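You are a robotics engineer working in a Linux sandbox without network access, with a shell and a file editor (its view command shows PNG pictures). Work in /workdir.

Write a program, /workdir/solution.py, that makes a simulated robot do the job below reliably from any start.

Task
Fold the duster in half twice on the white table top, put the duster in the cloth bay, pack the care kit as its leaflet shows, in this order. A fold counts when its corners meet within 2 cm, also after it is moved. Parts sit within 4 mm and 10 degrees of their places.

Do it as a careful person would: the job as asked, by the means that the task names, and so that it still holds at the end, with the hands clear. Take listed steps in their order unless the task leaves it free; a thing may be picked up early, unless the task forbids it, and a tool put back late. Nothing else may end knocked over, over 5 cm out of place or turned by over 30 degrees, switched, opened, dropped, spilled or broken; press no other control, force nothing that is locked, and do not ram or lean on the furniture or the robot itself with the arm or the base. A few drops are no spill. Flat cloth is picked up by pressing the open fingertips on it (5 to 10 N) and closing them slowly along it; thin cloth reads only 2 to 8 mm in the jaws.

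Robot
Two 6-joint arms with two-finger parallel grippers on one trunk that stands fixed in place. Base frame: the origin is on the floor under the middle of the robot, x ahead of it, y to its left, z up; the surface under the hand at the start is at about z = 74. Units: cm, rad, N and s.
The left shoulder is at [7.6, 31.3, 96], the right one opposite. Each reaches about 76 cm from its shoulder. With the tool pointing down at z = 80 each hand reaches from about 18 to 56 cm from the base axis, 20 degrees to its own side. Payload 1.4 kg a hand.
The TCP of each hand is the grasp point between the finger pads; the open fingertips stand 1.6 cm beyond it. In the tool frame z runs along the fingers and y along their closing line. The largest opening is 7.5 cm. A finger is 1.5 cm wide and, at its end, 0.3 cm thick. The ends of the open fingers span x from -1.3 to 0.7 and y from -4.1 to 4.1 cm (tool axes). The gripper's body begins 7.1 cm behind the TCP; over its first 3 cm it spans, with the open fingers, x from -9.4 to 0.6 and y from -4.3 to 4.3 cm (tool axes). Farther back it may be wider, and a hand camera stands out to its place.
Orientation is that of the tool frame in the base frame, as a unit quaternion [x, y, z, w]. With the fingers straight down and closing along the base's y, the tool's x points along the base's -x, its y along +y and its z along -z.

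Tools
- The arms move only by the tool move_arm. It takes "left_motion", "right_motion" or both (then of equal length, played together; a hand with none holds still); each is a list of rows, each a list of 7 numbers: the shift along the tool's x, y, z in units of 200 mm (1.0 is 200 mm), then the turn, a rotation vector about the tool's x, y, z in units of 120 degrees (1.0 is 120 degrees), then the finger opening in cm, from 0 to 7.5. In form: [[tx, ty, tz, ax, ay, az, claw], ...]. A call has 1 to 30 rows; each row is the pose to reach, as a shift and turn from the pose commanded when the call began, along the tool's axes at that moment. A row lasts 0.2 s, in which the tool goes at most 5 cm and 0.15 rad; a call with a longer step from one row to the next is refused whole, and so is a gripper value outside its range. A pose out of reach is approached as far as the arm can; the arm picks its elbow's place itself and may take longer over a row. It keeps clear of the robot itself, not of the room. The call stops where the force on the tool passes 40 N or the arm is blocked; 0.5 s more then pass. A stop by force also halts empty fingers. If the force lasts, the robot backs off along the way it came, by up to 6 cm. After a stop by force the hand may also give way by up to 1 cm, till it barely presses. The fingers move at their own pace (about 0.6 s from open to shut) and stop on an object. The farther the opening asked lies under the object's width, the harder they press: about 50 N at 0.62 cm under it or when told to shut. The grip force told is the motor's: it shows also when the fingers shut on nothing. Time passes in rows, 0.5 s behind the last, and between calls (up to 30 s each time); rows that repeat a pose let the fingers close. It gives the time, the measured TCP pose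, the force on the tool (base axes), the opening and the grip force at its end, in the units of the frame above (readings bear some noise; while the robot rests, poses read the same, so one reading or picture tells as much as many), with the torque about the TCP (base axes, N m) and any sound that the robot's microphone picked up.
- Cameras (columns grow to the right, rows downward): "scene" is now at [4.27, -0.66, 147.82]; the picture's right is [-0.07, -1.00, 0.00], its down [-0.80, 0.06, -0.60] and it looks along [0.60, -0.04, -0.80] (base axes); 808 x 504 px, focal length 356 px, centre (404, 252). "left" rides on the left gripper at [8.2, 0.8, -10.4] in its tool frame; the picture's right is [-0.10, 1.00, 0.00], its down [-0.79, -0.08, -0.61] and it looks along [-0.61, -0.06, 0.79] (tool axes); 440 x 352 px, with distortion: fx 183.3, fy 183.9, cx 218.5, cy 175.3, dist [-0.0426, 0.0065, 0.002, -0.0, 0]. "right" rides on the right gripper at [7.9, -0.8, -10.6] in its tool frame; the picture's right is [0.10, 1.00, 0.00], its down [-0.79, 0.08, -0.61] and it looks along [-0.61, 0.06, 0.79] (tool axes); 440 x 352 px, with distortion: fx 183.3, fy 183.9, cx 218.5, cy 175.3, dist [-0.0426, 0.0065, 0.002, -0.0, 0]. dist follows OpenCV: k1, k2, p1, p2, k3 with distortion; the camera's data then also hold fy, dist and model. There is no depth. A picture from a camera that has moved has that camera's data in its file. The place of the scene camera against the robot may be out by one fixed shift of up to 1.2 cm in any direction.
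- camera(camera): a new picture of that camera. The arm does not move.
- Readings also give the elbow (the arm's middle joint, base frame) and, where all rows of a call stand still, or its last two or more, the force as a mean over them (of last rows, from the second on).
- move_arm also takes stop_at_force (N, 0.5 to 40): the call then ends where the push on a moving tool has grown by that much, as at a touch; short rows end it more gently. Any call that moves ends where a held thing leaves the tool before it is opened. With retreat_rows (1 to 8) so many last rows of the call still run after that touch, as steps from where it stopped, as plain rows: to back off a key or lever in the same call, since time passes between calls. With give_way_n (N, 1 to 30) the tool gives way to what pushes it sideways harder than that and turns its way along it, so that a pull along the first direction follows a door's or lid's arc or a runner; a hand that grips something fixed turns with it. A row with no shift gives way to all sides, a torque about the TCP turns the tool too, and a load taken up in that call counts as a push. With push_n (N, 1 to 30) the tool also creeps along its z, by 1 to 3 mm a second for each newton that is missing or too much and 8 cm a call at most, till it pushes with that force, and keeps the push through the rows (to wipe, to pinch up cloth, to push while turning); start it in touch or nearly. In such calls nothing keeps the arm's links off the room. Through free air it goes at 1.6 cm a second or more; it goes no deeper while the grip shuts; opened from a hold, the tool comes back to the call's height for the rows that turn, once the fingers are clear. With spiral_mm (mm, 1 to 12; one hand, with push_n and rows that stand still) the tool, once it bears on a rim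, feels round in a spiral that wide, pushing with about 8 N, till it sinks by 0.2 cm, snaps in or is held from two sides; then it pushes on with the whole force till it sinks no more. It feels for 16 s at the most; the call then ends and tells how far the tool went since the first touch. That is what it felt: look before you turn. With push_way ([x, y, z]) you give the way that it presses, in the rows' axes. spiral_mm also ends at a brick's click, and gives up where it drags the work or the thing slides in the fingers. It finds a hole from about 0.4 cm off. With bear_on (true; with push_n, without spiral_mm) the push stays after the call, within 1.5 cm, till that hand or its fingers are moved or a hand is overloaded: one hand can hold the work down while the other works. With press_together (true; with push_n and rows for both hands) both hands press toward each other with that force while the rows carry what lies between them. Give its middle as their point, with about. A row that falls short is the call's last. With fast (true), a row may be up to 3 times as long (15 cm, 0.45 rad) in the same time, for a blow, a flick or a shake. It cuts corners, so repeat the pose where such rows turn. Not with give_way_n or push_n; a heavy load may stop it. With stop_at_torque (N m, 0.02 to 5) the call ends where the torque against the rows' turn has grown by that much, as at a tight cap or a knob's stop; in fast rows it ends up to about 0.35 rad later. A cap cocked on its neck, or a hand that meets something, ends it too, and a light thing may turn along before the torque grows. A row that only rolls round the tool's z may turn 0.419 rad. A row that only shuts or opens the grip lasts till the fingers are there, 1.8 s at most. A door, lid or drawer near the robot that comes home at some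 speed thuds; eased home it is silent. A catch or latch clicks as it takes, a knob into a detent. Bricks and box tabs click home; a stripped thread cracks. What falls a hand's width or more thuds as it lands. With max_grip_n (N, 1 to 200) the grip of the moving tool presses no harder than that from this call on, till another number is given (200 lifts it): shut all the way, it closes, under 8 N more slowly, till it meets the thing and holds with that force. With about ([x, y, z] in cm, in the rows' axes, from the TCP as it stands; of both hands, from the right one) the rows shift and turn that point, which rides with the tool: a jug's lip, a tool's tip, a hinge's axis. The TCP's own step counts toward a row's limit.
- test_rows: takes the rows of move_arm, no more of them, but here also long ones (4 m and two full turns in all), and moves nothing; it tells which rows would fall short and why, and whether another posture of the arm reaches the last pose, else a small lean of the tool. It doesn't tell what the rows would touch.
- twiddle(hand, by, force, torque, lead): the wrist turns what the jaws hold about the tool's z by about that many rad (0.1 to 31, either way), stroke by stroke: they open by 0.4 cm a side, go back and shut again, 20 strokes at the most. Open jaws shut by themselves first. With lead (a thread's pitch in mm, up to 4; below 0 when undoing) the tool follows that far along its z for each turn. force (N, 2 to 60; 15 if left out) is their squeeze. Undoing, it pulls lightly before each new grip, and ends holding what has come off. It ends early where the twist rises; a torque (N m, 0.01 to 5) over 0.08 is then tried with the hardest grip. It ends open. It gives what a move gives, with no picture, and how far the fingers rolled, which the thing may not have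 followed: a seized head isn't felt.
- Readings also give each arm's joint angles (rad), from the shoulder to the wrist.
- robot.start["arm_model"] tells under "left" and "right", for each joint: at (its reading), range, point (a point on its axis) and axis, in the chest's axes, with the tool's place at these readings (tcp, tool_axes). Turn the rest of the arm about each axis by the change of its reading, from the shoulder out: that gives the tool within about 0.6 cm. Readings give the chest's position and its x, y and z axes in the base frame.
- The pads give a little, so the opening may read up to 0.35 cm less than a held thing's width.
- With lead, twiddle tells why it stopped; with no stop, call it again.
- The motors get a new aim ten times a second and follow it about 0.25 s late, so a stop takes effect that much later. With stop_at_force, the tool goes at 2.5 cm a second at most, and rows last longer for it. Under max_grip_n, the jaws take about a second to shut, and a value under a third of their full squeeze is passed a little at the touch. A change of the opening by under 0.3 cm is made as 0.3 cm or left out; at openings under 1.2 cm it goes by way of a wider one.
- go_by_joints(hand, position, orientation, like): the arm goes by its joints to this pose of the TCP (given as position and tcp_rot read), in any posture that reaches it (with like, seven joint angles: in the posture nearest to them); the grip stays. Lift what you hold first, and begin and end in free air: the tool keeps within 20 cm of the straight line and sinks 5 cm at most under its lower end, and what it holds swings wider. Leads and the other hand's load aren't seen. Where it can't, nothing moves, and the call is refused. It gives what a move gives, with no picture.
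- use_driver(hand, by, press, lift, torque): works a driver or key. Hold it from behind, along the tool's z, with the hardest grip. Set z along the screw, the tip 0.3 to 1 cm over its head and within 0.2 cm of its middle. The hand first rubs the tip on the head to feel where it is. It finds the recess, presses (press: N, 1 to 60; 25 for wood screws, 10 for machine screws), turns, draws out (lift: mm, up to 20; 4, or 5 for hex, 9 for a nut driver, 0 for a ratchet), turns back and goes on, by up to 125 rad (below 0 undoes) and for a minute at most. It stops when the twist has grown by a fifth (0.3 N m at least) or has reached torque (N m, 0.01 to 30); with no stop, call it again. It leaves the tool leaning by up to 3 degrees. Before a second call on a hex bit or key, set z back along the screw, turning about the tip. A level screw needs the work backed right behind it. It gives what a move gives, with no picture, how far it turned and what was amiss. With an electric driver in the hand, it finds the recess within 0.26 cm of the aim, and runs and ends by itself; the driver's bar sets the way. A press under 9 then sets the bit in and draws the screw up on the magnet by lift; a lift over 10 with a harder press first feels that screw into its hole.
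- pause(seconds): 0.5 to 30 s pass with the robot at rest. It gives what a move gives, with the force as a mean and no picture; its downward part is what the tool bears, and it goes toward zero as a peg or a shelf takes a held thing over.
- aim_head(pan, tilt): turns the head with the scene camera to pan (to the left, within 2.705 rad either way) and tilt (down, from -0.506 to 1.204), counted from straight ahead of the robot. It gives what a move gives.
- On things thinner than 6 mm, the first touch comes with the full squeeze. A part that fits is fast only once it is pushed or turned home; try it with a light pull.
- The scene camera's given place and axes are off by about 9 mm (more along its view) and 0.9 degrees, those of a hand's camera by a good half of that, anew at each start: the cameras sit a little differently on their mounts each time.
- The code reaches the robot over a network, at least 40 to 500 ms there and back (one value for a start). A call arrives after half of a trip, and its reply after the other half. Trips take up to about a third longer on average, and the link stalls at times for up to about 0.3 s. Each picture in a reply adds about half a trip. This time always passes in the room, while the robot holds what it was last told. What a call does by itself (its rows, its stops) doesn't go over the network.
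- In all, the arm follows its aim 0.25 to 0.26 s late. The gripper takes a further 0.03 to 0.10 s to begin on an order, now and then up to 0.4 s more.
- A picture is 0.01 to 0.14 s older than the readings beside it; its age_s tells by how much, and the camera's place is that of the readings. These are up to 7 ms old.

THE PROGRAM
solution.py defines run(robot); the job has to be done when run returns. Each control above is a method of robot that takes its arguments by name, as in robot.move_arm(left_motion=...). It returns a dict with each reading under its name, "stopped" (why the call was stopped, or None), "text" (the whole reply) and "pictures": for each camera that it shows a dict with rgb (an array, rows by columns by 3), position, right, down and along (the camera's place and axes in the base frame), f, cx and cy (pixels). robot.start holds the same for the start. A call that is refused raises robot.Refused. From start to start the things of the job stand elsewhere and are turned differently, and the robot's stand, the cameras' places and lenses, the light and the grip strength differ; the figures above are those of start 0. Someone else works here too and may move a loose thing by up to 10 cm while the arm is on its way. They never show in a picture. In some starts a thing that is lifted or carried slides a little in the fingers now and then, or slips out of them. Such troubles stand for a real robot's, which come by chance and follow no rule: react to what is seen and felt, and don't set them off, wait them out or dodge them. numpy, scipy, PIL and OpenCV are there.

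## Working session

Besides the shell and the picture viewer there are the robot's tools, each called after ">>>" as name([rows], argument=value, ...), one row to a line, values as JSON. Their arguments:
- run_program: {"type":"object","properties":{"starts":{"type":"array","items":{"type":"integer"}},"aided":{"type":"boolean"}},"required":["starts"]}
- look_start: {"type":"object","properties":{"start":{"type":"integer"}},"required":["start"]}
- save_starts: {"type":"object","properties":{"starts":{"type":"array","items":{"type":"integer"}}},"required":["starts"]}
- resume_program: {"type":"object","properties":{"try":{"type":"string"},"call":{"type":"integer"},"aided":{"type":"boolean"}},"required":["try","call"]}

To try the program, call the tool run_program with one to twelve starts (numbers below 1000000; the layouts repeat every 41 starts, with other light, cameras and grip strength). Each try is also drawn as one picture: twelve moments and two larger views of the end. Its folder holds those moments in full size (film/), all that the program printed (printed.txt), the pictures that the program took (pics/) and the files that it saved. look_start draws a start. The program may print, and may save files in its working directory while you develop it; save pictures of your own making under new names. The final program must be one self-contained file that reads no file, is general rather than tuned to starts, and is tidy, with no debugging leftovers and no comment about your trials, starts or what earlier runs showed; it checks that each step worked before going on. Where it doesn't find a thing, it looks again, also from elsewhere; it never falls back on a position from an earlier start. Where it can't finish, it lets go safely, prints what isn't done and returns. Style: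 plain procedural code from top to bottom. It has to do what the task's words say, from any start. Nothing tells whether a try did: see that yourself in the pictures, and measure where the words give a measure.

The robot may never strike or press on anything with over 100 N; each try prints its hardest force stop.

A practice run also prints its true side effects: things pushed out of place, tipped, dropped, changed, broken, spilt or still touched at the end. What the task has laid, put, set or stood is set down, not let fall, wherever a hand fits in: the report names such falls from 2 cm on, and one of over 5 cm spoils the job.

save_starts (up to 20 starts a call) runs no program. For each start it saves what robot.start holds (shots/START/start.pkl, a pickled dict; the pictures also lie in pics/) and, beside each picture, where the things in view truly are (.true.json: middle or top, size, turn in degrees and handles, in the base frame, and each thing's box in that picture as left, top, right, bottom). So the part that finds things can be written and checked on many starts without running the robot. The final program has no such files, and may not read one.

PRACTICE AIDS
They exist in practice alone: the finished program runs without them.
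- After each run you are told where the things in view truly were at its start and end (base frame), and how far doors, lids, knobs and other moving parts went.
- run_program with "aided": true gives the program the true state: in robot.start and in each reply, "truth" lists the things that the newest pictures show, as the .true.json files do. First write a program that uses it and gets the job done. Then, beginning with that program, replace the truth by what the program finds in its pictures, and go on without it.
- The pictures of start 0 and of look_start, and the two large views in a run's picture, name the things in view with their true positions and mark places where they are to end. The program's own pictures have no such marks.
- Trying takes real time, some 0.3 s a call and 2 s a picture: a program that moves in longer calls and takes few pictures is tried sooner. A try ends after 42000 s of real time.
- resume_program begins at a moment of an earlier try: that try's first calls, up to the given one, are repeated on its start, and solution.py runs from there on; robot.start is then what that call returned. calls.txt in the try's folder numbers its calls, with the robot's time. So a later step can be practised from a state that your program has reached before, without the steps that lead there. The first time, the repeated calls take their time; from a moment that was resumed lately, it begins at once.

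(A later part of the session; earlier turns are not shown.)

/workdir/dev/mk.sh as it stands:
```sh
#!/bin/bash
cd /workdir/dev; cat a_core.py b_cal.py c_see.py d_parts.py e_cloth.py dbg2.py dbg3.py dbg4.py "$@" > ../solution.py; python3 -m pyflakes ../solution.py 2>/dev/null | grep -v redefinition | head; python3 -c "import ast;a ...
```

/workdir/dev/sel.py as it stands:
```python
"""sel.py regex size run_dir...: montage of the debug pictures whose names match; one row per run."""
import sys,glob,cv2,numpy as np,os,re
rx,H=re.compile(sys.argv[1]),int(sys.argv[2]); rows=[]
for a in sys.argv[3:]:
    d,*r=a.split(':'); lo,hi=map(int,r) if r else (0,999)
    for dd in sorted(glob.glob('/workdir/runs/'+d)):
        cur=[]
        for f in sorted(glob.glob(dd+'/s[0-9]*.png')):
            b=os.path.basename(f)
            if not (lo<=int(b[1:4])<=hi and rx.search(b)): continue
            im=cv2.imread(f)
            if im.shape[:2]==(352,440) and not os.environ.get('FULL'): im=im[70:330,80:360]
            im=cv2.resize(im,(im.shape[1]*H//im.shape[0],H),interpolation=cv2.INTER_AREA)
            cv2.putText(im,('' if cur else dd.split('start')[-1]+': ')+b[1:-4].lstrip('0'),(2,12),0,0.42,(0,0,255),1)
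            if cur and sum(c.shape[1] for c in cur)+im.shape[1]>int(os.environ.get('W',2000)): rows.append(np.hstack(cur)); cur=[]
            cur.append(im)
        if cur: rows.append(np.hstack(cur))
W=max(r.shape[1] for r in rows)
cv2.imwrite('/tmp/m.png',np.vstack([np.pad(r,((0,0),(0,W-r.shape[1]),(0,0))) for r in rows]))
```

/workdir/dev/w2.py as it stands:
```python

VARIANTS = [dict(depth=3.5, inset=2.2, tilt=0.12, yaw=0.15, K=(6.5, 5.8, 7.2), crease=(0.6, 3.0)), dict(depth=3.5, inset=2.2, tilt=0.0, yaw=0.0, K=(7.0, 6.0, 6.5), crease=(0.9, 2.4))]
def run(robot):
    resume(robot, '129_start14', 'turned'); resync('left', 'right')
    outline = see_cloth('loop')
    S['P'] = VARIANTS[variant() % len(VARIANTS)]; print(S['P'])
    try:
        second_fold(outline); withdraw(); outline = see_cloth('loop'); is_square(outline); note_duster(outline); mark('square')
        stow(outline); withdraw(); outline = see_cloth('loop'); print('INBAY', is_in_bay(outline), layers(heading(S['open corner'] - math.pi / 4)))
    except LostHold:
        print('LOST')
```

```bash
cd /workdir/dev; sed -n 520,861p e_cloth.py
```

```text
        return False
    top("ends", pts=[hold["spot"] for hold in holds.values()], outline=outline); print("ENDS")  # DEV
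    take_up(holds)
    lay_out(max(norm(between_hands()) - 1, 15.0))
    let_go(*SIDE)
    return True


def by_point(outline, spot, inward):
    """One hand takes the top layer near the border and draws the duster across the zone. The other one takes the
    corner that trails, and both lay it out."""
    for hand in sorted(SIDE, key=lambda hand: norm(spot - BASE[hand][:2]) + 15 * SIDE[hand] * inward[1]):
        hold = hold_at(hand, spot, angle_of(inward) + np.array([0, 0.5, -0.5, math.pi, 1, -1]), 0.1, 4.6)
        if hold:
            break
    else:
        return False
    top("trail", pts=[hold["spot"]], outline=outline); print("TRAIL")  # DEV
    take_up({hand: hold})
    way = trailing_way(hand)
    carry_cloth({hand: way[:4]}, 3.5)
    shake([hand], SHAKE)
    carry_cloth({hand: way[4:]}, 3.5)
    other, held = other_hand(hand), tip_of(hand)[:2]
    tail = max(corners_of(see_cloth("tail")), key=lambda end: norm(end["tip"] - held), default=None)
    hold = tail and norm(tail["tip"] - held) > 18 and end_hold(other, tail, held)
    if hold and gap(hand) < 0.45:
        take_up({other: hold})
        lay_out(max(norm(between_hands()) - 1, 15.0))
        by_apex(hand if gap(other) < 0.3 else other)
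    else:
        let_go(hand)
        S["trailing"] = tail["tip"] if tail else S["zone"]
    return True


def ways_to_spread(outline):
    """What the duster might be taken by: (merit, the step, its arguments)."""
    corners, middle, found = corners_of(outline), outline.mean(0), []
    for first in corners:
        from_tail, flaw = norm(first["tip"] - S["trailing"]), min(first["flaw"], 1.5)
        is_clean = flaw < 1 and from_tail < 12
        inward = unit(first["inward"] + unit(middle - first["tip"]) * (not is_clean))
        found.append((12 + 25 * (openness(outline) < 0.56) + 0.5 * norm(first["tip"] - middle) - 0.2 * from_tail - 2 * flaw,
                      by_point, (first["tip"] + inward * (OFF_TIP if is_clean else 4.2), inward)))
        for second in corners:
            between, along = first["tip"] - second["tip"], (second["index"] - first["index"]) % len(outline) * SPACING
            length, flaws = norm(between), (flaw, min(second["flaw"], 1.5))
            if unit(between)[1] > 0.5 and length > 17:
                found.append((min(length, 28) - 4 * sum(flaws) - 0.3 * (first["tip"] + second["tip"] - 2 * middle)[0],
                              by_ends, (first, second)))
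                if max(flaws) < 1.1 and 24.5 < length < CLOTH + 1.2 and 21 < along < length + 1.5 and openness(outline) > 0.45:
                    merit = 65 if length > CLOTH - 1.2 else 40
                    found.append((merit - sum(flaws), by_edge, ({"left": first, "right": second},)))
    for k in range(0, len(outline), 16):
        inward = left_of(unit(outline[k] - outline[k - 8]))
        found.append((0.0, by_point, (outline[k - 4] + 4.2 * inward, inward)))
    return found


def spread_more(outline, chance):
    """Makes the most promising step towards a duster that hangs by one hem; chance varies the choice."""
    def rank(way):
        return chance * S["dice"].normal() - way[0] + 15 * (way[1] is not by_point and way[1].__name__ == S["last step"])

    for _, step, arguments in sorted(ways_to_spread(outline), key=rank):
        if step(outline, *arguments):
            S["last step"] = step.__name__
            return
    raise Failed("the duster lies out of reach")


# ---------------------------------------------------------------- folding

# How far short of the far end, and how high, the hands pass as they lay half of the duster down and turn back over it.
FOLDING = [(1, HANGS - 0.9), (5, 23), (10.5, 20), (15, 17.3), (18.3, 14.5), (16, 11), (13, 9.2), (9.5, 6.3, 0.3 * TRAIL)]


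def end_corners(end, outward, width):
    """By hand, the corners of an end of this width as they should be."""
    along = left_of(outward) * np.sign(outward[0])
    return {hand: {"tip": end + side * width / 2 * along, "inward": unit(-outward - side * along), "legs": 7.0}
            for hand, side in SIDE.items()}


def slip_off(way, *hands):
    """Lets go of what was laid down going this way: the upper fingers open, then the lower ones slide out."""
    start, frames = {hand: S["aim"][hand] for hand in hands}, []
    steps = [(opening, 0, 0) for opening in (0.7, 1.4, 2.0, 2.0)] + [(2.0, ahead, 0) for ahead in np.arange(0.7, 5.0, 0.7)]
    for opening, ahead, up in steps + [(2.0, 5.3, 1.0), (2.0, 5.3, 3.5)]:
        frames.append({})
        for hand, (p, R) in start.items():
            tip = placed(TIP, (p, R)) + R[:, 1] * np.sign(R[:2, 1] @ -way) * opening / 2 + at(way * ahead, up)
            frames[-1][hand] = (*holding(hand, tip[:2], tip[2] - S["felt table"][hand], R), opening)
    play(frames)


def lay_on(far, span, height, held, inset=None):
    """Lays the end that the hands hold, this far from its edge, on the far corners. With an inset the left hand comes
    down that far from its corner; else the hands share what is left of the span."""
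    ahead = -left_of(unit(far["left"]["tip"] - far["right"]["tip"]))
    for stations in ([(held + 3.0, height + 2.0, TRAIL)] * 2, [(held + 0.8, height + 0.5, TRAIL)] + [(held, height, TRAIL)] * 2):
        ends = {hand: corner["tip"] + (S["aim"][hand][0] - S["pose"][hand][0])[:2] * [0, 1] for hand, corner in far.items()}
        end = (ends["left"] + ends["right"]) / 2 if inset is None else ends["left"] - left_of(ahead) * (span / 2 + inset)
        carry_cloth(facing(end, ahead, span, stations), 1.2)
        if len(stations) == 2:
            far = {hand: corner_in(look(hand), dict(corner, legs=4.75), 1.5, CLOTH_Z + 0.2) or corner for hand, corner in far.items()}
    for hand in SIDE: keep(look(hand), "down"); print("DOWN", hand, "tip-far", (tip_of(hand)[:2] - far[hand]["tip"]) @ np.array([ahead, left_of(ahead)]).T, tr() and [(np.array(c) + at(gauge(), 0) - tip_of(hand)).round(1).tolist() for c in tr()[0] if norm(c - tip_of(hand)) < 7])  # DEV
    slip_off(ahead, *SIDE)
    return far, ahead


def pat(corners, yaws):
    """A pinch leaves a corner curled. The shut fingertips brush these corners outwards and hold them flat."""
    def poses(inside, height):
        return {hand: holding(hand, corner["tip"] + inside * corner["inward"], levels[hand] + height, tool(yaws[hand]))
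                for hand, corner in corners.items()}

    def run_through(stations, step):
        play(rows_through([{hand: (*pose, 0.0) for hand, pose in poses(*station).items()} for station in stations], step))

    levels = {hand: level_at(corner["tip"]) for hand, corner in corners.items()}
    S["grip"].update({hand: 0.0 for hand in corners})
    travel({hand: [pose] for hand, pose in poses(5.5, 4.0).items()})
    run_through([(5.5, 1.2)] + [(5.5, -0.4)] * 3, 1.0)
    levels = {hand: tip_of(hand)[2] - S["felt table"][hand] for hand in corners}
    print("   pat levels", levels, [S["last"][hand + "_ft_force"] for hand in corners])  # DEV
    run_through([(5.5, 0.9), (5.5, 0.7), (0.8, 0.6)], 0.7)
    patted("swept", corners)  # DEV
    run_through([(0.8, 1.5), (2.5, 4.0)], 1.5)
    corners = {hand: corner_in(look(hand), corner, 3.0, CLOTH_Z + level_at(corner["tip"])) or corner for hand, corner in corners.items()}
    run_through([(1.3, 2.5)] + [(0.8, -0.6)] * 15, 1.0)
    patted("held", corners)  # DEV
    run_through([(0.8, 1.0), (1.5, 4.0)], 1.5)
    patted("free", corners)  # DEV


def first_fold(span):
    """With a hem in the hands: hangs the duster, lays its lower half down towards the robot and the hem on its far
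    end. Tells whether that end came to lie flat; if not, the hands still hold the duster."""
    end = np.array([max(43.0, S["zone"][0] + 14.5), max(0.5, S["zone"][1])])
    carry_cloth(abreast(hanging_stations(end[0] + 8 - S["zone"][0]), span))
    carry_cloth(facing(end, heading(0), span, [(-8, HANGS + 2)] + [(-8, HANGS + 0.8)] * 4 + FOLDING), 1.5)
    far = {hand: corner_in(look(hand), corner, 4.0) for hand, corner in end_corners(end, heading(0), CLOTH).items()}
    between = all(far.values()) and far["left"]["tip"] - far["right"]["tip"]
    print("FAR", between, norm(between), tr())  # DEV
    if abs(norm(between) - CLOTH - 0.15) > 1.2:
        return False
    far, ahead = lay_on(far, span, 1.1, HELD)
    S["folds"] = 1
    for hand in SIDE: keep(look(hand), "laid" + hand)  # DEV
    print("LAID", strip_err(ahead))  # DEV
    pat(far, {hand: -0.5 * side for hand, side in SIDE.items()})
    samples1(end, ahead)  # DEV
    return True


def unfold(outline):
    """Takes the top layer of a first fold that has gone wrong and lays the duster out again."""
    middle, angle, length, width = rectangle_of(outline)
    ahead = heading(angle + math.pi / 2)
    holds = edge_holds(end_corners(middle + ahead * width / 2, ahead, length), True, -1)
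    print("UNFOLD")  # DEV
    if fit_together(holds):
        take_up(holds)
        lay_out(CLOTH - 4.8, HANGS - 1)
        let_go(*SIDE)


def turn_strip(outline):
    """Presses both hands on the duster that is folded once and turns it on the table till it points ahead."""
    middle, first, _, _ = rectangle_of(outline)
    goal, frames = S["zone"] + [17, -1], []
    for share in [0] * 5 + list(np.linspace(0, 1, 20)) + [1] * 2:
        angle, centre = first * (1 - share), middle + share * (goal - middle)
        frames.append({hand: holding(hand, centre - side * 9 * heading(angle), 0.5, rot([-0.3 * side * math.cos(angle), 0, 0])
                                     @ tool(angle + 0.455 - 0.925 * side)) for hand, side in SIDE.items()})
    S["grip"].update({hand: 0.0 for hand in SIDE})
    approach({hand: raised(pose, 4.0) for hand, pose in frames[0].items()})
    if play(rows_through([{hand: (*raised(pose, up), 0.0) for hand, pose in frames[0].items()} for up in (1.5, 0.3, 0.3)], 2.0)):
        press([{hand: (p - at(give_of(hand, (p, R)), 0) * min(k / 4, 1), R, 0.0) for hand, (p, R) in frame.items()}
               for k, frame in enumerate(frames)], 4)
    travel({hand: [raised(S["aim"][hand], 3.0)] for hand in SIDE}, 2.0)


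def take_both_layers(corners, ahead):
    """Takes the near end of the strip. A scoop would leave the lower of the two loose corners lying. So the right hand
    takes the crease and stands the end up against the left hand's inner finger; then the outer finger closes on both."""
    P = S["P"]
    opening, pitch = P["depth"] + 1.8, pitch_for(11.2)
    drawn = dict(corners["left"], tip=corners["left"]["tip"] - 2.0 * ahead - 2.0 * left_of(ahead),
                 inward=heading(angle_of(ahead) - 0.65), legs=4.75)
    holds = {"left": corner_hold("left", drawn, 1, pitch, P["inset"], P["depth"], 1.8),
             "right": corner_hold("right", corners["right"], -1, pitch, *P["crease"])}
    if not all(holds.values()):
        raise LostHold
    S["grip"]["left"] = opening
    take_up({"right": holds["right"]}, layers=2)
    approach({"left": hovering(holds["left"])})
    hold = aimed("left", holds["left"], 2)
    if hold is None:
        raise LostHold
    R = rot(at(-P["tilt"] * left_of(ahead), P["yaw"])) @ hold["pose"][1]
    inner = R[:, 1] * np.sign(R[:2, 1] @ ahead) / 2
    fence = hold["spot"] + heading(angle_of(hold["corner"]["inward"]) + math.pi / 4) * opening / 2
    p = at(fence, S["felt table"]["left"] + 0.8 + 2 * inner[2] * opening) - inner * opening - R @ TIP
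    play(rows_through([{"left": (p + UP * up, R, opening)} for up in (3.0, 0.6, 0.4)], 3.0))
    p = p + np.clip(S["aim"]["left"][0] - S["pose"]["left"][0], -0.8, 0.8) * [1, 1, 0]
    play([{"left": (p, R, opening)}] * 2)
    tent("crease", ahead)  # DEV
    carry_cloth({"right": [holding("right", fence + P["K"][0] * ahead - P["K"][1] * left_of(ahead), P["K"][2],
                                   rot(at(0.4 * left_of(ahead), 0)) @ tool(angle_of(left_of(ahead)), 0.9), ahead)]}, 1.0)
    tent("raised", ahead)  # DEV
    play([{"left": (p + inner * (opening - now), R, float(now))} for now in [*np.arange(opening, 0.5, -0.35), 0, 0, 0]])
    tent("shut", ahead)  # DEV
    return fence


def second_fold(outline):
    """Folds the strip into a square: takes its near end, draws the strip into reach, and lays that end on the far one."""
    middle, angle, length, width = rectangle_of(outline)
    set_layers(heading(angle))  # DEV
    ahead = heading(angle)
    pin = take_both_layers(end_corners(middle - ahead * length / 2, -ahead, width), ahead)
    span = width - 2.0
    here, end = pin - left_of(ahead) * span / 2, np.array([max(43.0, S["zone"][0] + 14.5), S["zone"][1]])
    carry_cloth(facing(here, ahead, span, [(-2, 7)]), 1.5)
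    tent("up", ahead)  # DEV
    carry_cloth(facing(here, ahead, span, [(-3, 13)]), 2.0)
    carry_cloth(facing(end, heading(0), span, [(7, 21)] + FOLDING[:1]), 1.5)
    keep(look("right"), "hang")  # DEV
    carry_cloth(facing(end, heading(0), span, FOLDING[1:5]), 1.5)
    keep(look("right"), "hang")  # DEV
    carry_cloth(facing(end, heading(0), span, FOLDING[5:]), 1.5)
    far = {hand: corner_in(look(hand), corner, 4.5, CLOTH_Z + 0.45 - 0.25 * SIDE[hand])
           for hand, corner in end_corners(end, heading(0), width).items()}
    print("far", layers(heading(0)))  # DEV
    if not all(far.values()):
        raise LostHold
    far, ahead = lay_on(far, span, 1.3, 3.0, 0.6)
    S["folds"], S["open corner"] = 2, angle_of(ahead) + math.pi / 4
    keep(look("left"), "released"); print("RELEASED", layers(ahead))  # DEV
    withdraw(["right"])
    pat({"left": far["left"]}, {"left": -0.5})
    print("PATTED", layers(ahead))  # DEV


# ---------------------------------------------------------------- putting the duster in the bay

def diagonal_of(outline):
    """The middle of the folded duster, and the way from there to its open corner."""
    middle, angle, length, width = rectangle_of(outline)
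    S["open corner"] += wrap(angle + math.pi / 4 - S["open corner"], math.pi / 2)
    out = heading(S["open corner"])
    return middle, out * (width + length) / math.sqrt(8)


def stow(outline):
    """Scoops up the corner where both creases meet, which holds all layers alike, and tows the duster into the bay."""
    middle, diagonal = diagonal_of(outline)
    inward, depth = unit(diagonal), 5.0
    hold = hold_at("right", middle - diagonal + inward * (depth - OUTSIDE) / 2,
                   angle_of(inward) - math.pi / 2 + np.array([0, 0.2, -0.2, 0.4]), 0.1, depth + OUTSIDE,
                   {"tip": middle - diagonal, "inward": inward})
    if hold is None:
        raise LostHold
    pose = take_up({"right": hold}, 8, 4)["right"]["pose"]
    watch("right", "got"); print("GOT", layers(heading(S["open corner"] - math.pi / 4)))  # DEV
    here, bay = tip_of("right")[:2], placed(np.array([BAY_X, 0, 0]), S["caddy"])[:2]
    way = heading(angle_of(S["caddy"][1][:, 0]) - 0.87)
    swing = wrap(angle_of(way) - angle_of(-diagonal))
    approach = np.maximum(bay - 25 * way, [28, -math.inf])
    stations = [(here - 2 * unit(diagonal), 3, 0), (0.6 * here + 0.4 * approach, 3, 0.6), (approach, 3.5, 1)]
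    stations += [(bay + way * gone, height, 1) for gone, height in ((-19, 6), (-14, 7), (-9, 6.5), (-1.5, 5.2))]
    carry_cloth({"right": [holding("right", spot, height, rot([0, 0, swing * share]) @ pose[1])
                           for spot, height, share in stations]}, 1.5)
    watch("right", "wall"); print("WALL", layers(heading(angle_of(-way) - math.pi / 4)))  # DEV
    carry_cloth({"right": [holding("right", bay + way * gone, height, rot([0, 0, swing]) @ pose[1])
                           for gone, height in ((2, 3.2), (5.5, 1.6))]}, 1.2)
    R = S["aim"]["right"][1]
    play([{"right": (*holding("right", bay + way * (5.5 + opening / 2), 1.6, R), opening)} for opening in (0.6, 1.2, 1.8, 2.4, 3.0, 3.0)])
    travel({"right": [(S["aim"]["right"][0] - R[:, 2] * 5, R), raised(S["aim"]["right"], 8.0)]}, 2.0)
    S["folds"], S["open corner"] = 3, angle_of(-way)


def corner_view(hand, outline):
    """A close picture of the folded duster's open corner, from outside and above."""
    middle, diagonal = diagonal_of(outline)
    spot = middle + diagonal - 2.5 * unit(diagonal)
    S["grip"][hand] = OPEN
    yaw = bearing(hand, spot) + np.clip(wrap(angle_of(-diagonal) - bearing(hand, spot)), -1.85, 1.85)
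    go_over(hand, holding(hand, spot, 3.0 + 4 * level_at(spot), tool(yaw, 0.0)))
    return look(hand)


def is_strip(outline):
    _, _, length, width = rectangle_of(outline)
    print("is_strip", width, length, area_of(outline) / (width * length))  # DEV
    return 13.9 < width < 15.7 and 28 < length < 31.5 and area_of(outline) > 0.9 * width * length


def is_square(outline):
    _, _, length, width = rectangle_of(outline)
    print("is_square", width, length, area_of(outline) / (width * length))  # DEV
    return 13.5 < width and length < 16.3 and area_of(outline) > 0.84 * width * length


def is_in_bay(outline):
    return np.abs(in_caddy_frame(outline) - [BAY_X, 0]).max() < BAY_HALF + 0.6


# ---------------------------------------------------------------- the cloth's place

def choose_zone():
    """The middle of the near end of the patch of table on which the duster is spread."""
    x, y = S["table"]
    S["zone"] = np.array([max(25.0, x - 33), max(y + 1.5, -1.5)])
    S["felt table"] = {hand: TABLE_Z for hand in SIDE}


def in_zone(spots, extra=0.0):
    x, y = (spots - S["zone"]).T
    return (x < 40 + extra) & (y < 26 + extra)


def note_duster(outline):
    (x, y), sizes, angle = cv2.minAreaRect(np.float32(outline))
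    S["duster"] = ((np.array([x, y, TABLE_Z]), rot([0, 0, math.radians(angle)])), np.append(sizes, 4.4) / 2, False)


def clear_zone():
    """Stands the parts that are in the duster's way farther to the left."""
    for _ in range(16):
        check_parts()
        extra = {name: 5.0 if name == "bottle" else PARTS[name]["size"][0] / 2 - 1 for name in S["parts"]}
        names = [name for name, pose in S["parts"].items() if in_zone(pose[0][:2], extra[name])]
        names.sort(key=lambda name: (name != "bottle", norm(S["parts"][name][0][:2] - BASE["left"][:2])))
        if not any(shift_part("left", name, S["zone"] + [8, 40], lambda spots: ~in_zone(spots, extra[name] + 1.5))
                   for name in names):
            print("zone left with", names)  # DEV
            break
        park("left")
```

```bash
cd /workdir/dev; cat m0.py l0.py dbg2.py dbg3.py dbg4.py b.sh
```

```text
def cycles(limit, most=9, upto=3):
    t0, chance, done = S['last']['time'], 0.0, 0
    S.setdefault('trailing', S['zone']); S.setdefault('last step', ''); S.setdefault('folds', 0); S.setdefault('felt table', {hand: TABLE_Z for hand in SIDE})
    S.setdefault('variant', int(abs(S['table'][0]) * 100)); S['sample'] = True
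    losses = 0
    while S['last']['time'] < t0 + limit and done < most:
        try:
            withdraw()
            outline = see_cloth('loop')
            pickle.dump((outline, tr(), gauge()), open('o%03d.pkl' % _N[0], 'wb'))
            note_duster(outline)
            folds = S['folds'] if losses < 4 else 0
            middle, angle, length, width = rectangle_of(outline)
            if folds == 3:
                print('INBAY', is_in_bay(outline), is_square(outline))
                sample_view(corner_view('right', outline), 'bay', heading(S['open corner'] - math.pi / 4)); park('right')
                S['folds'], done = 0, done + 1
                S['trailing'] = sum(diagonal_of(outline))
            elif folds == 2 and is_square(outline):
                mark('packet%d' % _N[0])
                good = max(dists()) <= 2.15; print('PACKET', max(dists()))
                packet_views(outline)
                if good: stow(outline)
                else: S['folds'] = -2
            elif folds == 1 and is_strip(outline) and sorted(dists())[1] <= 1.8:
                print('HALF', strip_err(heading(angle + math.pi / 2))); mark('half%d' % _N[0])
                square_up(*second_fold(outline))
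            elif folds == 1 and abs(angle) > 1.1 and length > 27 and width < 18:
                print('REJECTED', 1, dists()); S['folds'] = 0
                unfold(outline)
            else:
                if S['folds']:
                    print('REJECTED', S['folds'], dists()); chance = 0.0
                    S['trailing'] = sum(diagonal_of(outline)) if abs(S['folds']) == 2 else middle + left_of(heading(angle)) * width / 2 - heading(angle) * length / 2
                S['folds'] = 0
                chance += 0.5
                spread_more(outline, chance + 4 * losses)
            losses = 0
        except LostHold:
            import traceback
            print('LOST', gap('left'), gap('right'), [f.name for f in traceback.extract_tb(__import__('sys').exc_info()[2])][1:]); lay_aside(); losses += 1

def run(robot):
    begin(robot)
    survey_things(calibrate())
    choose_zone(); park('left', 'right'); print('zone', S['zone'], S['table'])
    globals()['INSET'] = (5.0, 3.8, 6.2)[variant() % 3]; print('INSET', INSET)
    S['dice'] = np.random.default_rng(0)
    try:
        note_duster(see_cloth('start'))
        bring_pockets_in_reach(); park('left', 'right')
        clear_zone()
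        cycles(750, 1)
    except Failed as e:
        print('FAILED', e)


import pickle, builtins
_LOGF=open('log.txt','w')
def print(*a):
    builtins.print('%6.1f'%S.get('last',{}).get('time',0),*a,file=_LOGF); _LOGF.flush()
np.set_printoptions(suppress=True,precision=2,linewidth=200)
d=math.radians
_N=[0]
TN={'pot':'touch up pot','tin':'green beeswax tin','bottle':'worktop oil bottle','cork':'cork block',**{c:c+' filler stick' for c in ("black", "brown", "yellow", "white")}}
def tr():
    t=S.get('truth',{}).get('duster')
    return t and (t['own_corners'],t['lies_open'],t['top_z'])
def keep(cam,tag,pts=(),shapes=(),k=1):
    _N[0]+=1
    im=cv2.resize(cam['rgb'][:,:,::-1],None,fx=k,fy=k,interpolation=cv2.INTER_CUBIC).copy()
    for p in pts:
        u=(project(cam,p)+.5)*k-.5; cv2.drawMarker(im,(int(round(u[0])),int(round(u[1]))),(255,0,0),cv2.MARKER_CROSS,9,1)
    for sh,pose in shapes:
        _,px,_,ok=edges_seen(sh,cam,pose[0][None],pose[1])
        for u in (px[ok]+.5)*k-.5: cv2.circle(im,(int(round(u[0])),int(round(u[1]))),0,(255,255,0),-1)
    cv2.imwrite(f's{_N[0]:03d}_{tag}.png',im if cam['name']=='scene' else im[::-1,::-1])
def snap(name='scene',tag=''):
    c=picture(name); keep(c,name+tag); print('snap',_N[0],name,tag,tr()); return c
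def st(h,tag=''):
    l=S['last']; print(tag,h,'p',S['pose'][h][0],'aim',S['aim'][h][0],'F',l[h+'_ft_force'],'T',l[h+'_wrist_torque'],'gap',l[h+'_finger_gap'],l[h+'_gripper_force'],l['stopped'])
def top(tag='',cam=None,pts=(),k=7,c=None):
    cam=cam or picture('scene'); _N[0]+=1
    c=c if c is not None else S['zone']['middle']
    x1,y1=c[0]+25,c[1]+25
    X,Y=np.meshgrid(x1-np.arange(50*k)/k,y1-np.arange(50*k)/k,indexing='ij')
    im=sample(cam['rgb'],project(cam,np.stack([X,Y,0*X+74.2],-1)))[:,:,::-1].copy()
    t=S['truth'].get('duster')
    if t:
        for i,q in enumerate(t['own_corners']): cv2.putText(im,str(i),(int((y1-q[1])*k)-4,int((x1-q[0])*k)+4),0,0.5,(255,0,0),1)
    for q in pts: cv2.drawMarker(im,(int((y1-q[1])*k),int((x1-q[0])*k)),(0,160,0),cv2.MARKER_CROSS,9,1)
    cv2.imwrite(f's{_N[0]:03d}_{tag}.png',im)
    print('top',_N[0],tag,tr())
    return cam
def dist():
    if not tr(): return
    C=np.array(tr()[0]); print('   dist',[round(norm(C[i]-C[j]),1) for i,j in((0,1),(1,2),(2,3),(3,0),(0,2),(1,3))])
def dump(tag):
    pickle.dump({k:v for k,v in S.items() if k not in('robot','last')},open(f'state_{tag}.pkl','wb'))

def top(tag='',cam=None,outline=None,k=6,c=None,pts=()):
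    cam=cam or picture('scene'); _N[0]+=1
    c=c if c is not None else S['zone']+[14,0]
    x1,y1=c[0]+24,c[1]+25
    X,Y=np.meshgrid(x1-np.arange(48*k)/k,y1-np.arange(50*k)/k,indexing='ij')
    im=sample(cam['rgb'],project(cam,np.stack([X,Y,0*X+74.2],-1)))[:,:,::-1].copy()
    px=lambda q:(int((y1-q[1])*k),int((x1-q[0])*k))
    t=S['truth'].get('duster'); off=gauge()
    if t:
        for i,q in enumerate(t['own_corners']):
            u=px(np.array(q[:2])+off); cv2.putText(im,str(i),(u[0]-4,u[1]+4),0,0.45,(255,0,0),1)
    if outline is not None:
        for q in corners_of(outline):
            if q['flaw']<1.5: cv2.line(im,px(q['tip']-q['inward']*2.5),px(q['tip']-q['inward']*1),(0,160,0) if q['flaw']<1 else (0,0,255),2)
    for q in pts: cv2.drawMarker(im,px(q),(0,160,0),cv2.MARKER_CROSS,9,1)
    cv2.imwrite(f's{_N[0]:03d}_T{tag}.png',im)
    print('top',_N[0],tag,tr(),'area',outline is not None and round(area_of(outline)), dists())
    return cam
def gauge():
    t=S['truth'].get('care kit caddy')
    if t and 'gauge' not in S: S['gauge']=S['caddy'][0][:2]-t['centre'][:2]
    return S.get('gauge',np.zeros(2))
def dists():
    if not tr(): return
    C=np.array(tr()[0]); return [round(norm(C[i]-C[j]),1) for i,j in((0,1),(1,2),(2,3),(3,0),(0,2),(1,3))]
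def near_corner(p):
    if not tr(): return
    E=np.array(tr()[0])[:,:2]+gauge()-p; i=int(np.linalg.norm(E,axis=1).argmin()); return i,E[i].round(1)
def resume(robot,run,tag):
    begin(robot); keepers={k:S[k] for k in('robot','last')}
    S.update(pickle.load(open(f'/workdir/runs/{run}/state_{tag}.pkl','rb'))); S.update(keepers); note(robot.start)
def mark(tag):
    note(S['robot'].pause(seconds=0.5)); dump(tag); print('MARK',tag)
def watch(hand, tag):
    keep(look(hand), hand + '_' + tag.replace(' ', '')); print(tag, tr(), dists(), gap(hand), 'tip', tip_of(hand))
def pairs(ahead):
    if not tr(): return
    C=np.array(tr()[0]); A=np.array([[*ahead,0],[*left_of(ahead),0],[0,0,1]]); m=C.mean(0); m[2]=74
    return 'in frame', ((C-m)@A.T).round(1).tolist()
def variant():
    import os
    for k in range(1000):
        try: os.mkdir(f'/tmp/variant/{k}'); return k
        except FileExistsError: pass
def set_layers(outline):
    if not tr(): return
    C=np.array(tr()[0]); o=np.argsort(C[:,0]); far,near=list(o[2:]),list(o[:2])
    mate={f:next((n for n in near if (n-f)%2),near[0]) for f in far}
    far.sort(key=lambda f:C[f,2]+C[mate[f],2])
    S['layers']=[far[0],far[1],mate[far[1]],mate[far[0]]]
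def layers(ahead):
    if not tr() or 'layers' not in S: return
    S['truth']={t['name']:t for t in S['last'].get('truth',[])} if S['last'].get('truth') and 0 else S['truth']
    C=np.array(tr()[0])[S['layers']]; A=np.array([[*ahead,0],[*left_of(ahead),0],[0,0,1]])
    return ' '.join('(%.1f %.1f %.1f)'%tuple(v) for v in ((C-C[0])@A.T)[1:])+' max %.1f'%max(dists())
def sample_view(view,tag,ahead):
    _N[0]+=1
    pickle.dump(dict(view={k:view[k] for k in('pose','f','c','dist','rgb','name','gap','tool')},truth=tr(),gauge=gauge(),
        S={k:v for k,v in S.items() if k in('fix','own gripper','caddy','table','parts','layers','open corner','zone','far')}),open(f'v{_N[0]:03d}_{tag}.pkl','wb'))
    keep(view,tag); print(tag.upper(),layers(ahead))
def strip_err(ahead):
    if not tr(): return
    C=np.array(tr()[0]); A=np.array([[*ahead,0],[*left_of(ahead),0],[0,0,1]]); Q=(C-C.mean(0))@A.T
    o=np.argsort(-Q[:,1]); out=[]
    for pair in (o[:2],o[2:]):
        b,t=sorted(pair,key=lambda i:C[i,2]); out.append('(%.1f %.1f %.1f)'%tuple(Q[t]-Q[b]))
    return ' '.join(out)
def side_view(hand,corner,ahead,yaw,pitch,tag):
    S['grip'][hand]=OPEN
    R=tool(yaw,pitch); cam=R@np.array([8.0,0,-12.1])
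    ok=travel({hand:[holding(hand,corner+heading(yaw)*(1.5),2.6,R)]})
    view=look(hand); S['far']=(corner,ahead); sample_view(view,tag,ahead)
def samples1(end,ahead):
    S.pop('layers',None); S['ahead']=ahead
    watch('left','released'); watch('right','released'); print('FOLDED',strip_err(ahead))
def samples2(end,ahead,width):
    S['ahead']=ahead
    watch('left','released'); print('RELEASED',layers(ahead))
def ironed(hand,tip,outward):
    play([{hand:(S['aim'][hand][0]-at(outward*3.0,0),S['aim'][hand][1],OPEN)}]*4)
    view=look(hand); S['far']=(tip,outward); sample_view(view,('one' if S['folds']==1 else 'two')+hand,S['ahead'])
    print('IRONED',hand,strip_err(S['ahead']) if S['folds']==1 else layers(S['ahead']), 'moved', near_corner(tip))

def uvz(p):
    O, U = S['frame']
    q = np.atleast_2d(p) - at(O, 74)
    return np.stack([q[:, :2] @ U, q[:, :2] @ -left_of(U), q[:, 2]], 1).round(1).tolist()

def state(tag):
    if not tr(): return
    C = np.array(tr()[0])[S['layers']] + at(gauge(), 0)
    print(tag, uvz(C), 'L', uvz(tip_of('left')), gap('left'), 'max', max(dists()))

def set_layers(U):
    C = np.array(tr()[0]); o = np.argsort(C[:, :2] @ U); far, near = list(o[2:]), list(o[:2])
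    mate = {f: next((n for n in near if (n - f) % 2), near[0]) for f in far}
    far.sort(key=lambda f: C[f, 2] + C[mate[f], 2])
    S['layers'] = [far[0], far[1], mate[far[1]], mate[far[0]]]

def samples2(tag, O=None, U=None):
    keep(look('left'), 'f2' + tag)
    if O is not None:
        S['frame'] = (O, U); set_layers(U)
    state(tag.upper())

def packet_views(outline):
    middle, diagonal = diagonal_of(outline)
    U = heading(S['open corner'] + math.pi / 4); V = -left_of(U); S['far'] = (middle, diagonal, outline)
    S['grip']['left'] = OPEN
    for k, (tag, u, v, z, yaw, pitch) in enumerate((('pktop', 3, 0, 6.5, 0, 0.15), ('pklow', 3.5, 1, 2.8, 0, 0.45), ('pkcorner', 5.4, 5.4, 3, -0.785, 0.15))):
        pose = holding('left', middle + u * U + v * V, z, tool(angle_of(-U) + yaw, pitch))
        if clearance(placed(hand_points(OPEN), pose), obstacles(('duster',))) > 0.5:
            travel({'left': [pose]}) if k else go_over('left', pose)
            sample_view(look('left'), tag, U)
    withdraw(['left'])

def samples1(end, ahead):
    S.pop('layers', None); S['ahead'] = ahead; S['far'] = (end, ahead)
    S['grip'].update(left=OPEN, right=OPEN)
    travel(facing(end, ahead, 25, [(2, 4.0)] * 2))
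    for hand in SIDE: sample_view(look(hand), 'one' + hand, ahead)
    print('FOLDED', strip_err(ahead))


def hanging(tag, hands):
    keep(picture('scene'), 'hang' + tag)
    if tr():
        C = np.array(tr()[0]) + at(gauge(), 0)
        print('HANG', tag, len(hands), 'below', (tip_of(list(hands)[0])[2] - C[:, 2]).round(1), dists())

def patted(tag, corners):
    for hand in corners:
        keep(look(hand), 'pat' + tag + hand)
        print('   pat', tag, hand, tip_of(hand) - at(corners[hand]['tip'], 74), S['last'][hand + '_ft_force'],
              tr() and [(np.array(c) + at(gauge() - corners[hand]['tip'], -74)).round(1).tolist() for c in tr()[0] if norm(c[:2] - corners[hand]['tip']) < 9])

def samples3(tag):
    for hand in SIDE: keep(look(hand), 'sq' + tag + hand)
    print('SQ', tag, layers(heading(0)), gap('left'), gap('right'), tip_of('left'), tip_of('right'), tr() and tr()[0][S['layers'][0]])

def tent(tag, ahead):
    keep(look('left'), 'tent' + tag)
    if tag in ('raised', 'up'): keep(look('right'), 'tentR' + tag)
    if tr():
        A = np.array([[*ahead, 0], [*-left_of(ahead), 0], [0, 0, 1]]); O = at(tip_of('left')[:2], 74)
        C = np.array(tr()[0])[S['layers']] + at(gauge(), 0)
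        print('TENT', tag, 'top/bottom', ((C[2:] - O) @ A.T).round(1).tolist(), 'tipz %.2f' % (tip_of('left')[2] - 74), 'K', ((tip_of('right') - O) @ A.T).round(1), 'F', S['last']['left_ft_force'][2], gap('left'), gap('right'), 'far', C[0].round(1))

def near_corner3(p):
    if not tr(): return
    E = np.array(tr()[0]) + at(gauge(), 0) - p; i = int(np.linalg.norm(E, axis=1).argmin()); return i, E[i].round(1).tolist()
#!/bin/bash
# b.sh regex_for_log regex_for_pics height runs...
cd /workdir/dev; date; L=$1; P=$2; H=$3; shift 3
for r in "$@"; do for d in ../runs/$r*; do echo == $d; grep -E "$L" $d/log.txt | cut -c1-230; grep -A12 Traceback $d/printed.txt | tail -4; done; done
W=1900 python3 sel.py "$P" $H $(for r in "$@"; do echo "$r*"; done)
```

```bash
cd /workdir/dev; sed -i 's/crease=(0.6, 3.0)/crease=(1.6, 3.8)/; s/crease=(0.9, 2.4)/crease=(1.7, 3.2)/' w2.py; ./mk.sh w2.py; rm -rf /tmp/variant; mkdir -p /tmp/variant
```

```text
(no output)
```

>>> resume_program(try="129_start14", call=285, aided=true)

```text
start 14: the program ran to its end; ended at 561 s after 84 calls; force stops 0; side effects: none; picture: runs/138_start14/film.png
truly, at the start (base frame, cm): duster middle [35.6, 2.2, 76.0], its own corners [[30.9, 1.5, 74.1], [37.1, -7.0, 74.1], [29.6, -0.6, 76.0], [33.2, 14.6, 74.1]], 22% lying open; white table top top [51.0, -2.0, 74.0], turned -90.0 degrees; cloth bay top [44.5, -34.5, 74.4], turned -90.0 degrees; worktop oil bottle middle [31.4, 37.7, 79.6], turned 133.0 degrees; green beeswax tin middle [48.7, 27.4, 76.3], turned -168.0 degrees; touch up pot middle [45.0, 39.6, 76.9], turned 2.0 degrees; cork block middle [34.3, 27.7, 77.7], turned 118.0 degrees; brown filler stick middle [22.6, 14.2, 77.0], turned 57.0 degrees; white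 filler stick middle [23.5, 41.7, 77.0], turned 75.0 degrees; black filler stick middle [34.0, 18.7, 77.0], turned 141.0 degrees; yellow filler stick middle [56.1, 31.6, 77.0], turned -2.0 degrees; care kit caddy middle [38.1, -34.5, 75.7], turned -90.0 degrees
truly, at the end (base frame, cm): duster middle [43.5, -34.9, 75.1], its own corners [[37.0, -28.5, 74.6], [35.7, -27.1, 74.5], [36.3, -28.6, 74.6], [43.3, -36.0, 74.6]], 27% lying open; white table top top [51.0, -2.0, 74.0], turned -90.0 degrees; cloth bay top [44.5, -34.5, 74.4], turned -90.0 degrees; worktop oil bottle middle [31.4, 37.7, 79.6], turned 133.0 degrees; green beeswax tin middle [53.8, 44.8, 76.3], turned -147.0 degrees; touch up pot middle [45.0, 39.6, 76.9], turned 2.0 degrees; cork block middle [42.3, 49.0, 77.7], turned 118.0 degrees; brown filler stick middle [32.4, 47.2, 77.0], turned 122.0 degrees; white filler stick middle [23.5, 41.7, 77.0], turned 75.0 degrees; black filler stick middle [38.5, 30.8, 77.0], turned -178.0 degrees; yellow filler stick middle [56.1, 31.6, 77.0], turned -2.0 degrees; care kit caddy middle [38.1, -34.5, 75.7], turned -90.0 degrees; folded shorts middle [36.0, 78.8, 76.4], turned -89.0 degrees; folded shorts middle [35.4, 77.9, 74.8], turned -91.0 degrees
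```

>>> resume_program(try="129_start14", call=285, aided=true)

```text
start 14: the program ran to its end; ended at 528 s after 69 calls; force stops 0; side effects: none; picture: runs/139_start14/film.png
truly, at the start (base frame, cm): duster middle [35.6, 2.2, 76.0], its own corners [[30.9, 1.5, 74.1], [37.1, -7.0, 74.1], [29.6, -0.6, 76.0], [33.2, 14.6, 74.1]], 22% lying open; white table top top [51.0, -2.0, 74.0], turned -90.0 degrees; cloth bay top [44.5, -34.5, 74.4], turned -90.0 degrees; worktop oil bottle middle [31.4, 37.7, 79.6], turned 133.0 degrees; green beeswax tin middle [48.7, 27.4, 76.3], turned -168.0 degrees; touch up pot middle [45.0, 39.6, 76.9], turned 2.0 degrees; cork block middle [34.3, 27.7, 77.7], turned 118.0 degrees; brown filler stick middle [22.6, 14.2, 77.0], turned 57.0 degrees; white filler stick middle [23.5, 41.7, 77.0], turned 75.0 degrees; black filler stick middle [34.0, 18.7, 77.0], turned 141.0 degrees; yellow filler stick middle [56.1, 31.6, 77.0], turned -2.0 degrees; care kit caddy middle [38.1, -34.5, 75.7], turned -90.0 degrees
truly, at the end (base frame, cm): duster middle [37.4, -1.7, 74.7], its own corners [[42.9, 5.9, 74.3], [43.4, 6.1, 74.1], [42.0, 5.1, 75.0], [43.6, 4.2, 74.8]], 26% lying open; white table top top [51.0, -2.0, 74.0], turned -90.0 degrees; cloth bay top [44.5, -34.5, 74.4], turned -90.0 degrees; worktop oil bottle middle [31.4, 37.7, 79.6], turned 133.0 degrees; green beeswax tin middle [53.8, 44.8, 76.3], turned -147.0 degrees; touch up pot middle [45.0, 39.6, 76.9], turned 2.0 degrees; cork block middle [42.3, 49.0, 77.7], turned 118.0 degrees; brown filler stick middle [32.4, 47.2, 77.0], turned 122.0 degrees; white filler stick middle [23.5, 41.7, 77.0], turned 75.0 degrees; black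 filler stick middle [38.5, 30.8, 77.0], turned -178.0 degrees; yellow filler stick middle [56.1, 31.6, 77.0], turned -2.0 degrees; care kit caddy middle [38.1, -34.5, 75.7], turned -90.0 degrees; folded shorts middle [36.0, 78.8, 76.4], turned -89.0 degrees; folded shorts middle [35.4, 77.9, 74.8], turned -91.0 degrees
```

```bash
cd /workdir/dev; ./b.sh 'depth|pinch|TENT|far |DOWN|RELEASED|PATTED|GOT|WALL|INBAY|LOST|is_square|corner ' 'tentup|tentRup|down|released|patfree|loop|got|wall|corner' 170 138 139
```

```text
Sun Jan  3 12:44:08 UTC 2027
== ../runs/138_start14
 434.4 {'depth': 3.5, 'inset': 2.2, 'tilt': 0.12, 'yaw': 0.15, 'K': (6.5, 5.8, 7.2), 'crease': (1.6, 3.8)}
 441.3 corner right 0.82 [25.67 -5.22] [0. 0.] -0.03 (3, array([ 4., 14.])) 
 451.6    pinch right [27.3  -3.96] open 5.0 down [ 0.17 -0.06 -0.31] got [ 2.06  0.27 -0.26] gap 0.22 (3, [-1.8, 11.4, -1.7])
 458.3 corner left 0.79 [26.24  7.6 ] [-0.3 -1.1] 0.00 (2, array([-0.1,  0.2])) 
 461.0 TENT crease top/bottom [[-0.7, -2.0, 0.4], [-1.3, -2.6, 0.4]] tipz 1.12 K [3.5 8.8 2.1] F -0.1 5.29 0.22 far [55.   3.3 74.3]
 463.5 TENT raised top/bottom [[0.9, 0.5, 4.1], [-0.3, -1.4, 3.3]] tipz 1.11 K [9.3 5.1 7.1] F 0.7 5.29 0.22 far [54.9  3.4 74.2]
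 467.9 TENT shut top/bottom [[-0.2, 1.5, 4.2], [-0.7, -1.7, 3.1]] tipz 1.19 K [7.  5.7 7.2] F 0.1 0.18 0.22 far [53.9  4.2 74.3]
 469.8 TENT up top/bottom [[4.4, 5.6, 3.3], [-0.1, -1.7, 9.2]] tipz 7.06 K [ 0.2 11.1  7.4] F -0.2 0.18 0.22 far [52.7  4.1 74.1]
 481.3 corner left 0.75 [43.    7.65] [-0.3 -1.1] -0.03 (1, array([-0.1, -0.3])) 
 481.3 corner right 0.77 [43.   -7.02] [ 0.1 -1.7] 0.05 (3, array([-8. ,  8.1])) 
 481.3 far (-0.5 -0.5 0.1) (-7.5 -6.9 0.0) (-8.5 1.2 8.2) max 11.9
 484.0 corner left 0.67 [42.7   6.55] [ 0.  -0.5] 0.00 (1, array([-0.1,  0.2])) 
 484.0 corner right 0.79 [43.1  -8.72] [0.1 0.1] -0.06 (3, array([-7.9,  8.6])) 
 486.0 DOWN left tip-far [-2.8  -0.59] [[2.7, 0.9, -1.0], [3.1, 1.4, -1.2], [1.3, 1.6, 1.7]]
 486.0 DOWN right tip-far [-2.75  2.72] [[-4.2, 5.7, -1.5]]
 489.5 RELEASED (-0.2 -0.8 0.1) (-7.2 -7.1 0.1) (-0.8 -0.1 0.9) max 10.1
 505.9 corner left 0.56 [42.7   6.05] [0.1 0.8] 0.12 (1, array([0.1, 0. ])) 
 512.7 PATTED (-0.0 -0.6 0.1) (-7.4 -7.2 0.1) (-0.9 0.1 0.4) max 10.3
 518.3 is_square 14.693347930908203 15.347515106201172 0.9049846141124196
 523.7 corner right 0.61 [30.29 -9.14] [0.4 0.7] 0.06 (3, array([5. , 7.9])) BLUNT
 541.6    pinch right [31.78 -6.88] open 6.2 down [-0.17 -0.06 -0.26] got [ 0.88  1.14 -0.21] gap 0.26 (3, [1.5, 4.3, -1.3])
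 541.6 GOT (-0.2 -0.6 0.1) (-8.3 -6.7 0.1) (-1.0 -0.2 0.3) max 10.7
 550.1 WALL (-1.4 -0.5 -0.7) (-8.9 -5.1 -2.7) (-1.1 0.1 -0.3) max 10.6
 561.2 INBAY True (-1.3 -1.4 0.1) (-8.2 -8.3 0.1) (-1.4 -0.7 0.1) max 11.7
== ../runs/139_start14
 434.4 {'depth': 3.5, 'inset': 2.2, 'tilt': 0.0, 'yaw': 0.0, 'K': (7.0, 6.0, 6.5), 'crease': (1.7, 3.2)}
 441.3 corner right 0.81 [25.67 -5.22] [0.1 0. ] -0.03 (3, array([ 3.9, 14. ])) 
 456.1    pinch right [27.13 -3.79] open 4.4 down [ 0.23  0.07 -0.29] got [ 1.44  0.36 -0.26] gap 0.18 (3, [-1.4, 11.5, -1.7])
 462.8 corner left 0.79 [26.24  7.6 ] [-0.9 -0.8] 0.00 (2, array([-0.1,  0.1])) 
 465.3 TENT crease top/bottom [[-0.9, -1.5, 0.2], [-1.2, -2.1, 0.1]] tipz 0.70 K [3.3 9.3 2.1] F 0.8 5.29 0.18 far [54.4  3.4 74.3]
 467.8 TENT raised top/bottom [[1.3, -0.4, 3.6], [-0.1, -1.4, 2.5]] tipz 0.72 K [9.8 5.7 6.3] F 1.2 5.29 0.18 far [54.3  3.5 74.3]
 472.1 TENT shut top/bottom [[0.1, 0.1, 3.4], [-0.2, -1.5, 1.8]] tipz 0.53 K [7.6 6.  6.4] F 0.4 0.18 0.18 far [54.3  3.6 74.3]
 474.1 TENT up top/bottom [[-0.1, 0.6, 9.5], [-0.1, -1.3, 7.9]] tipz 6.56 K [ 0.3 11.6  7.3] F -1.4 0.18 0.18 far [52.5  3.9 74.1]
 485.7 corner left 0.74 [43.    7.65] [ 0.5 -1.8] -0.05 (1, array([-0.1, -0.4])) 
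 485.7 corner right 0.77 [43.   -7.02] [ 0.4 -2.4] 0.03 (0, array([-0.8, 14.8])) 
 485.7 far (-0.8 -0.1 0.2) (-9.3 -0.1 9.0) (-9.5 2.0 7.5) max 12.9
 488.5 corner left 0.68 [43.5   5.85] [-0.1  0.2] 0.06 (1, array([-0. , -0.5])) 
 488.5 corner right 0.79 [43.4  -9.42] [0.5 0.2] 0.00 (3, array([-4.4, 13.6])) 
 490.5 DOWN left tip-far [-2.9  -0.68] [[2.4, 0.9, -1.1], [3.1, 1.1, -1.2], [1.0, 1.2, 1.2], [1.8, -0.9, 2.4]]
 490.5 DOWN right tip-far [-3.36  2.89] []
 494.0 RELEASED (-0.4 -0.4 0.1) (0.1 -1.9 0.8) (-1.3 -1.1 0.9) max 2.1
 510.5 corner left 0.55 [43.4   6.05] [0. 0.] 0.00 (0, array([-0.3,  0. ])) 
 517.1 PATTED (-0.5 -0.2 0.2) (0.2 -1.9 0.7) (-1.4 -1.0 0.9) max 2.0
 522.7 is_square 14.634658813476562 15.236099243164062 0.8946531257842636
 528.0 corner right 0.55 [ 31.42 -10.09] [0. 0.] 0.00 (2, array([10.6, 15.7])) 
 528.0 LOST
```

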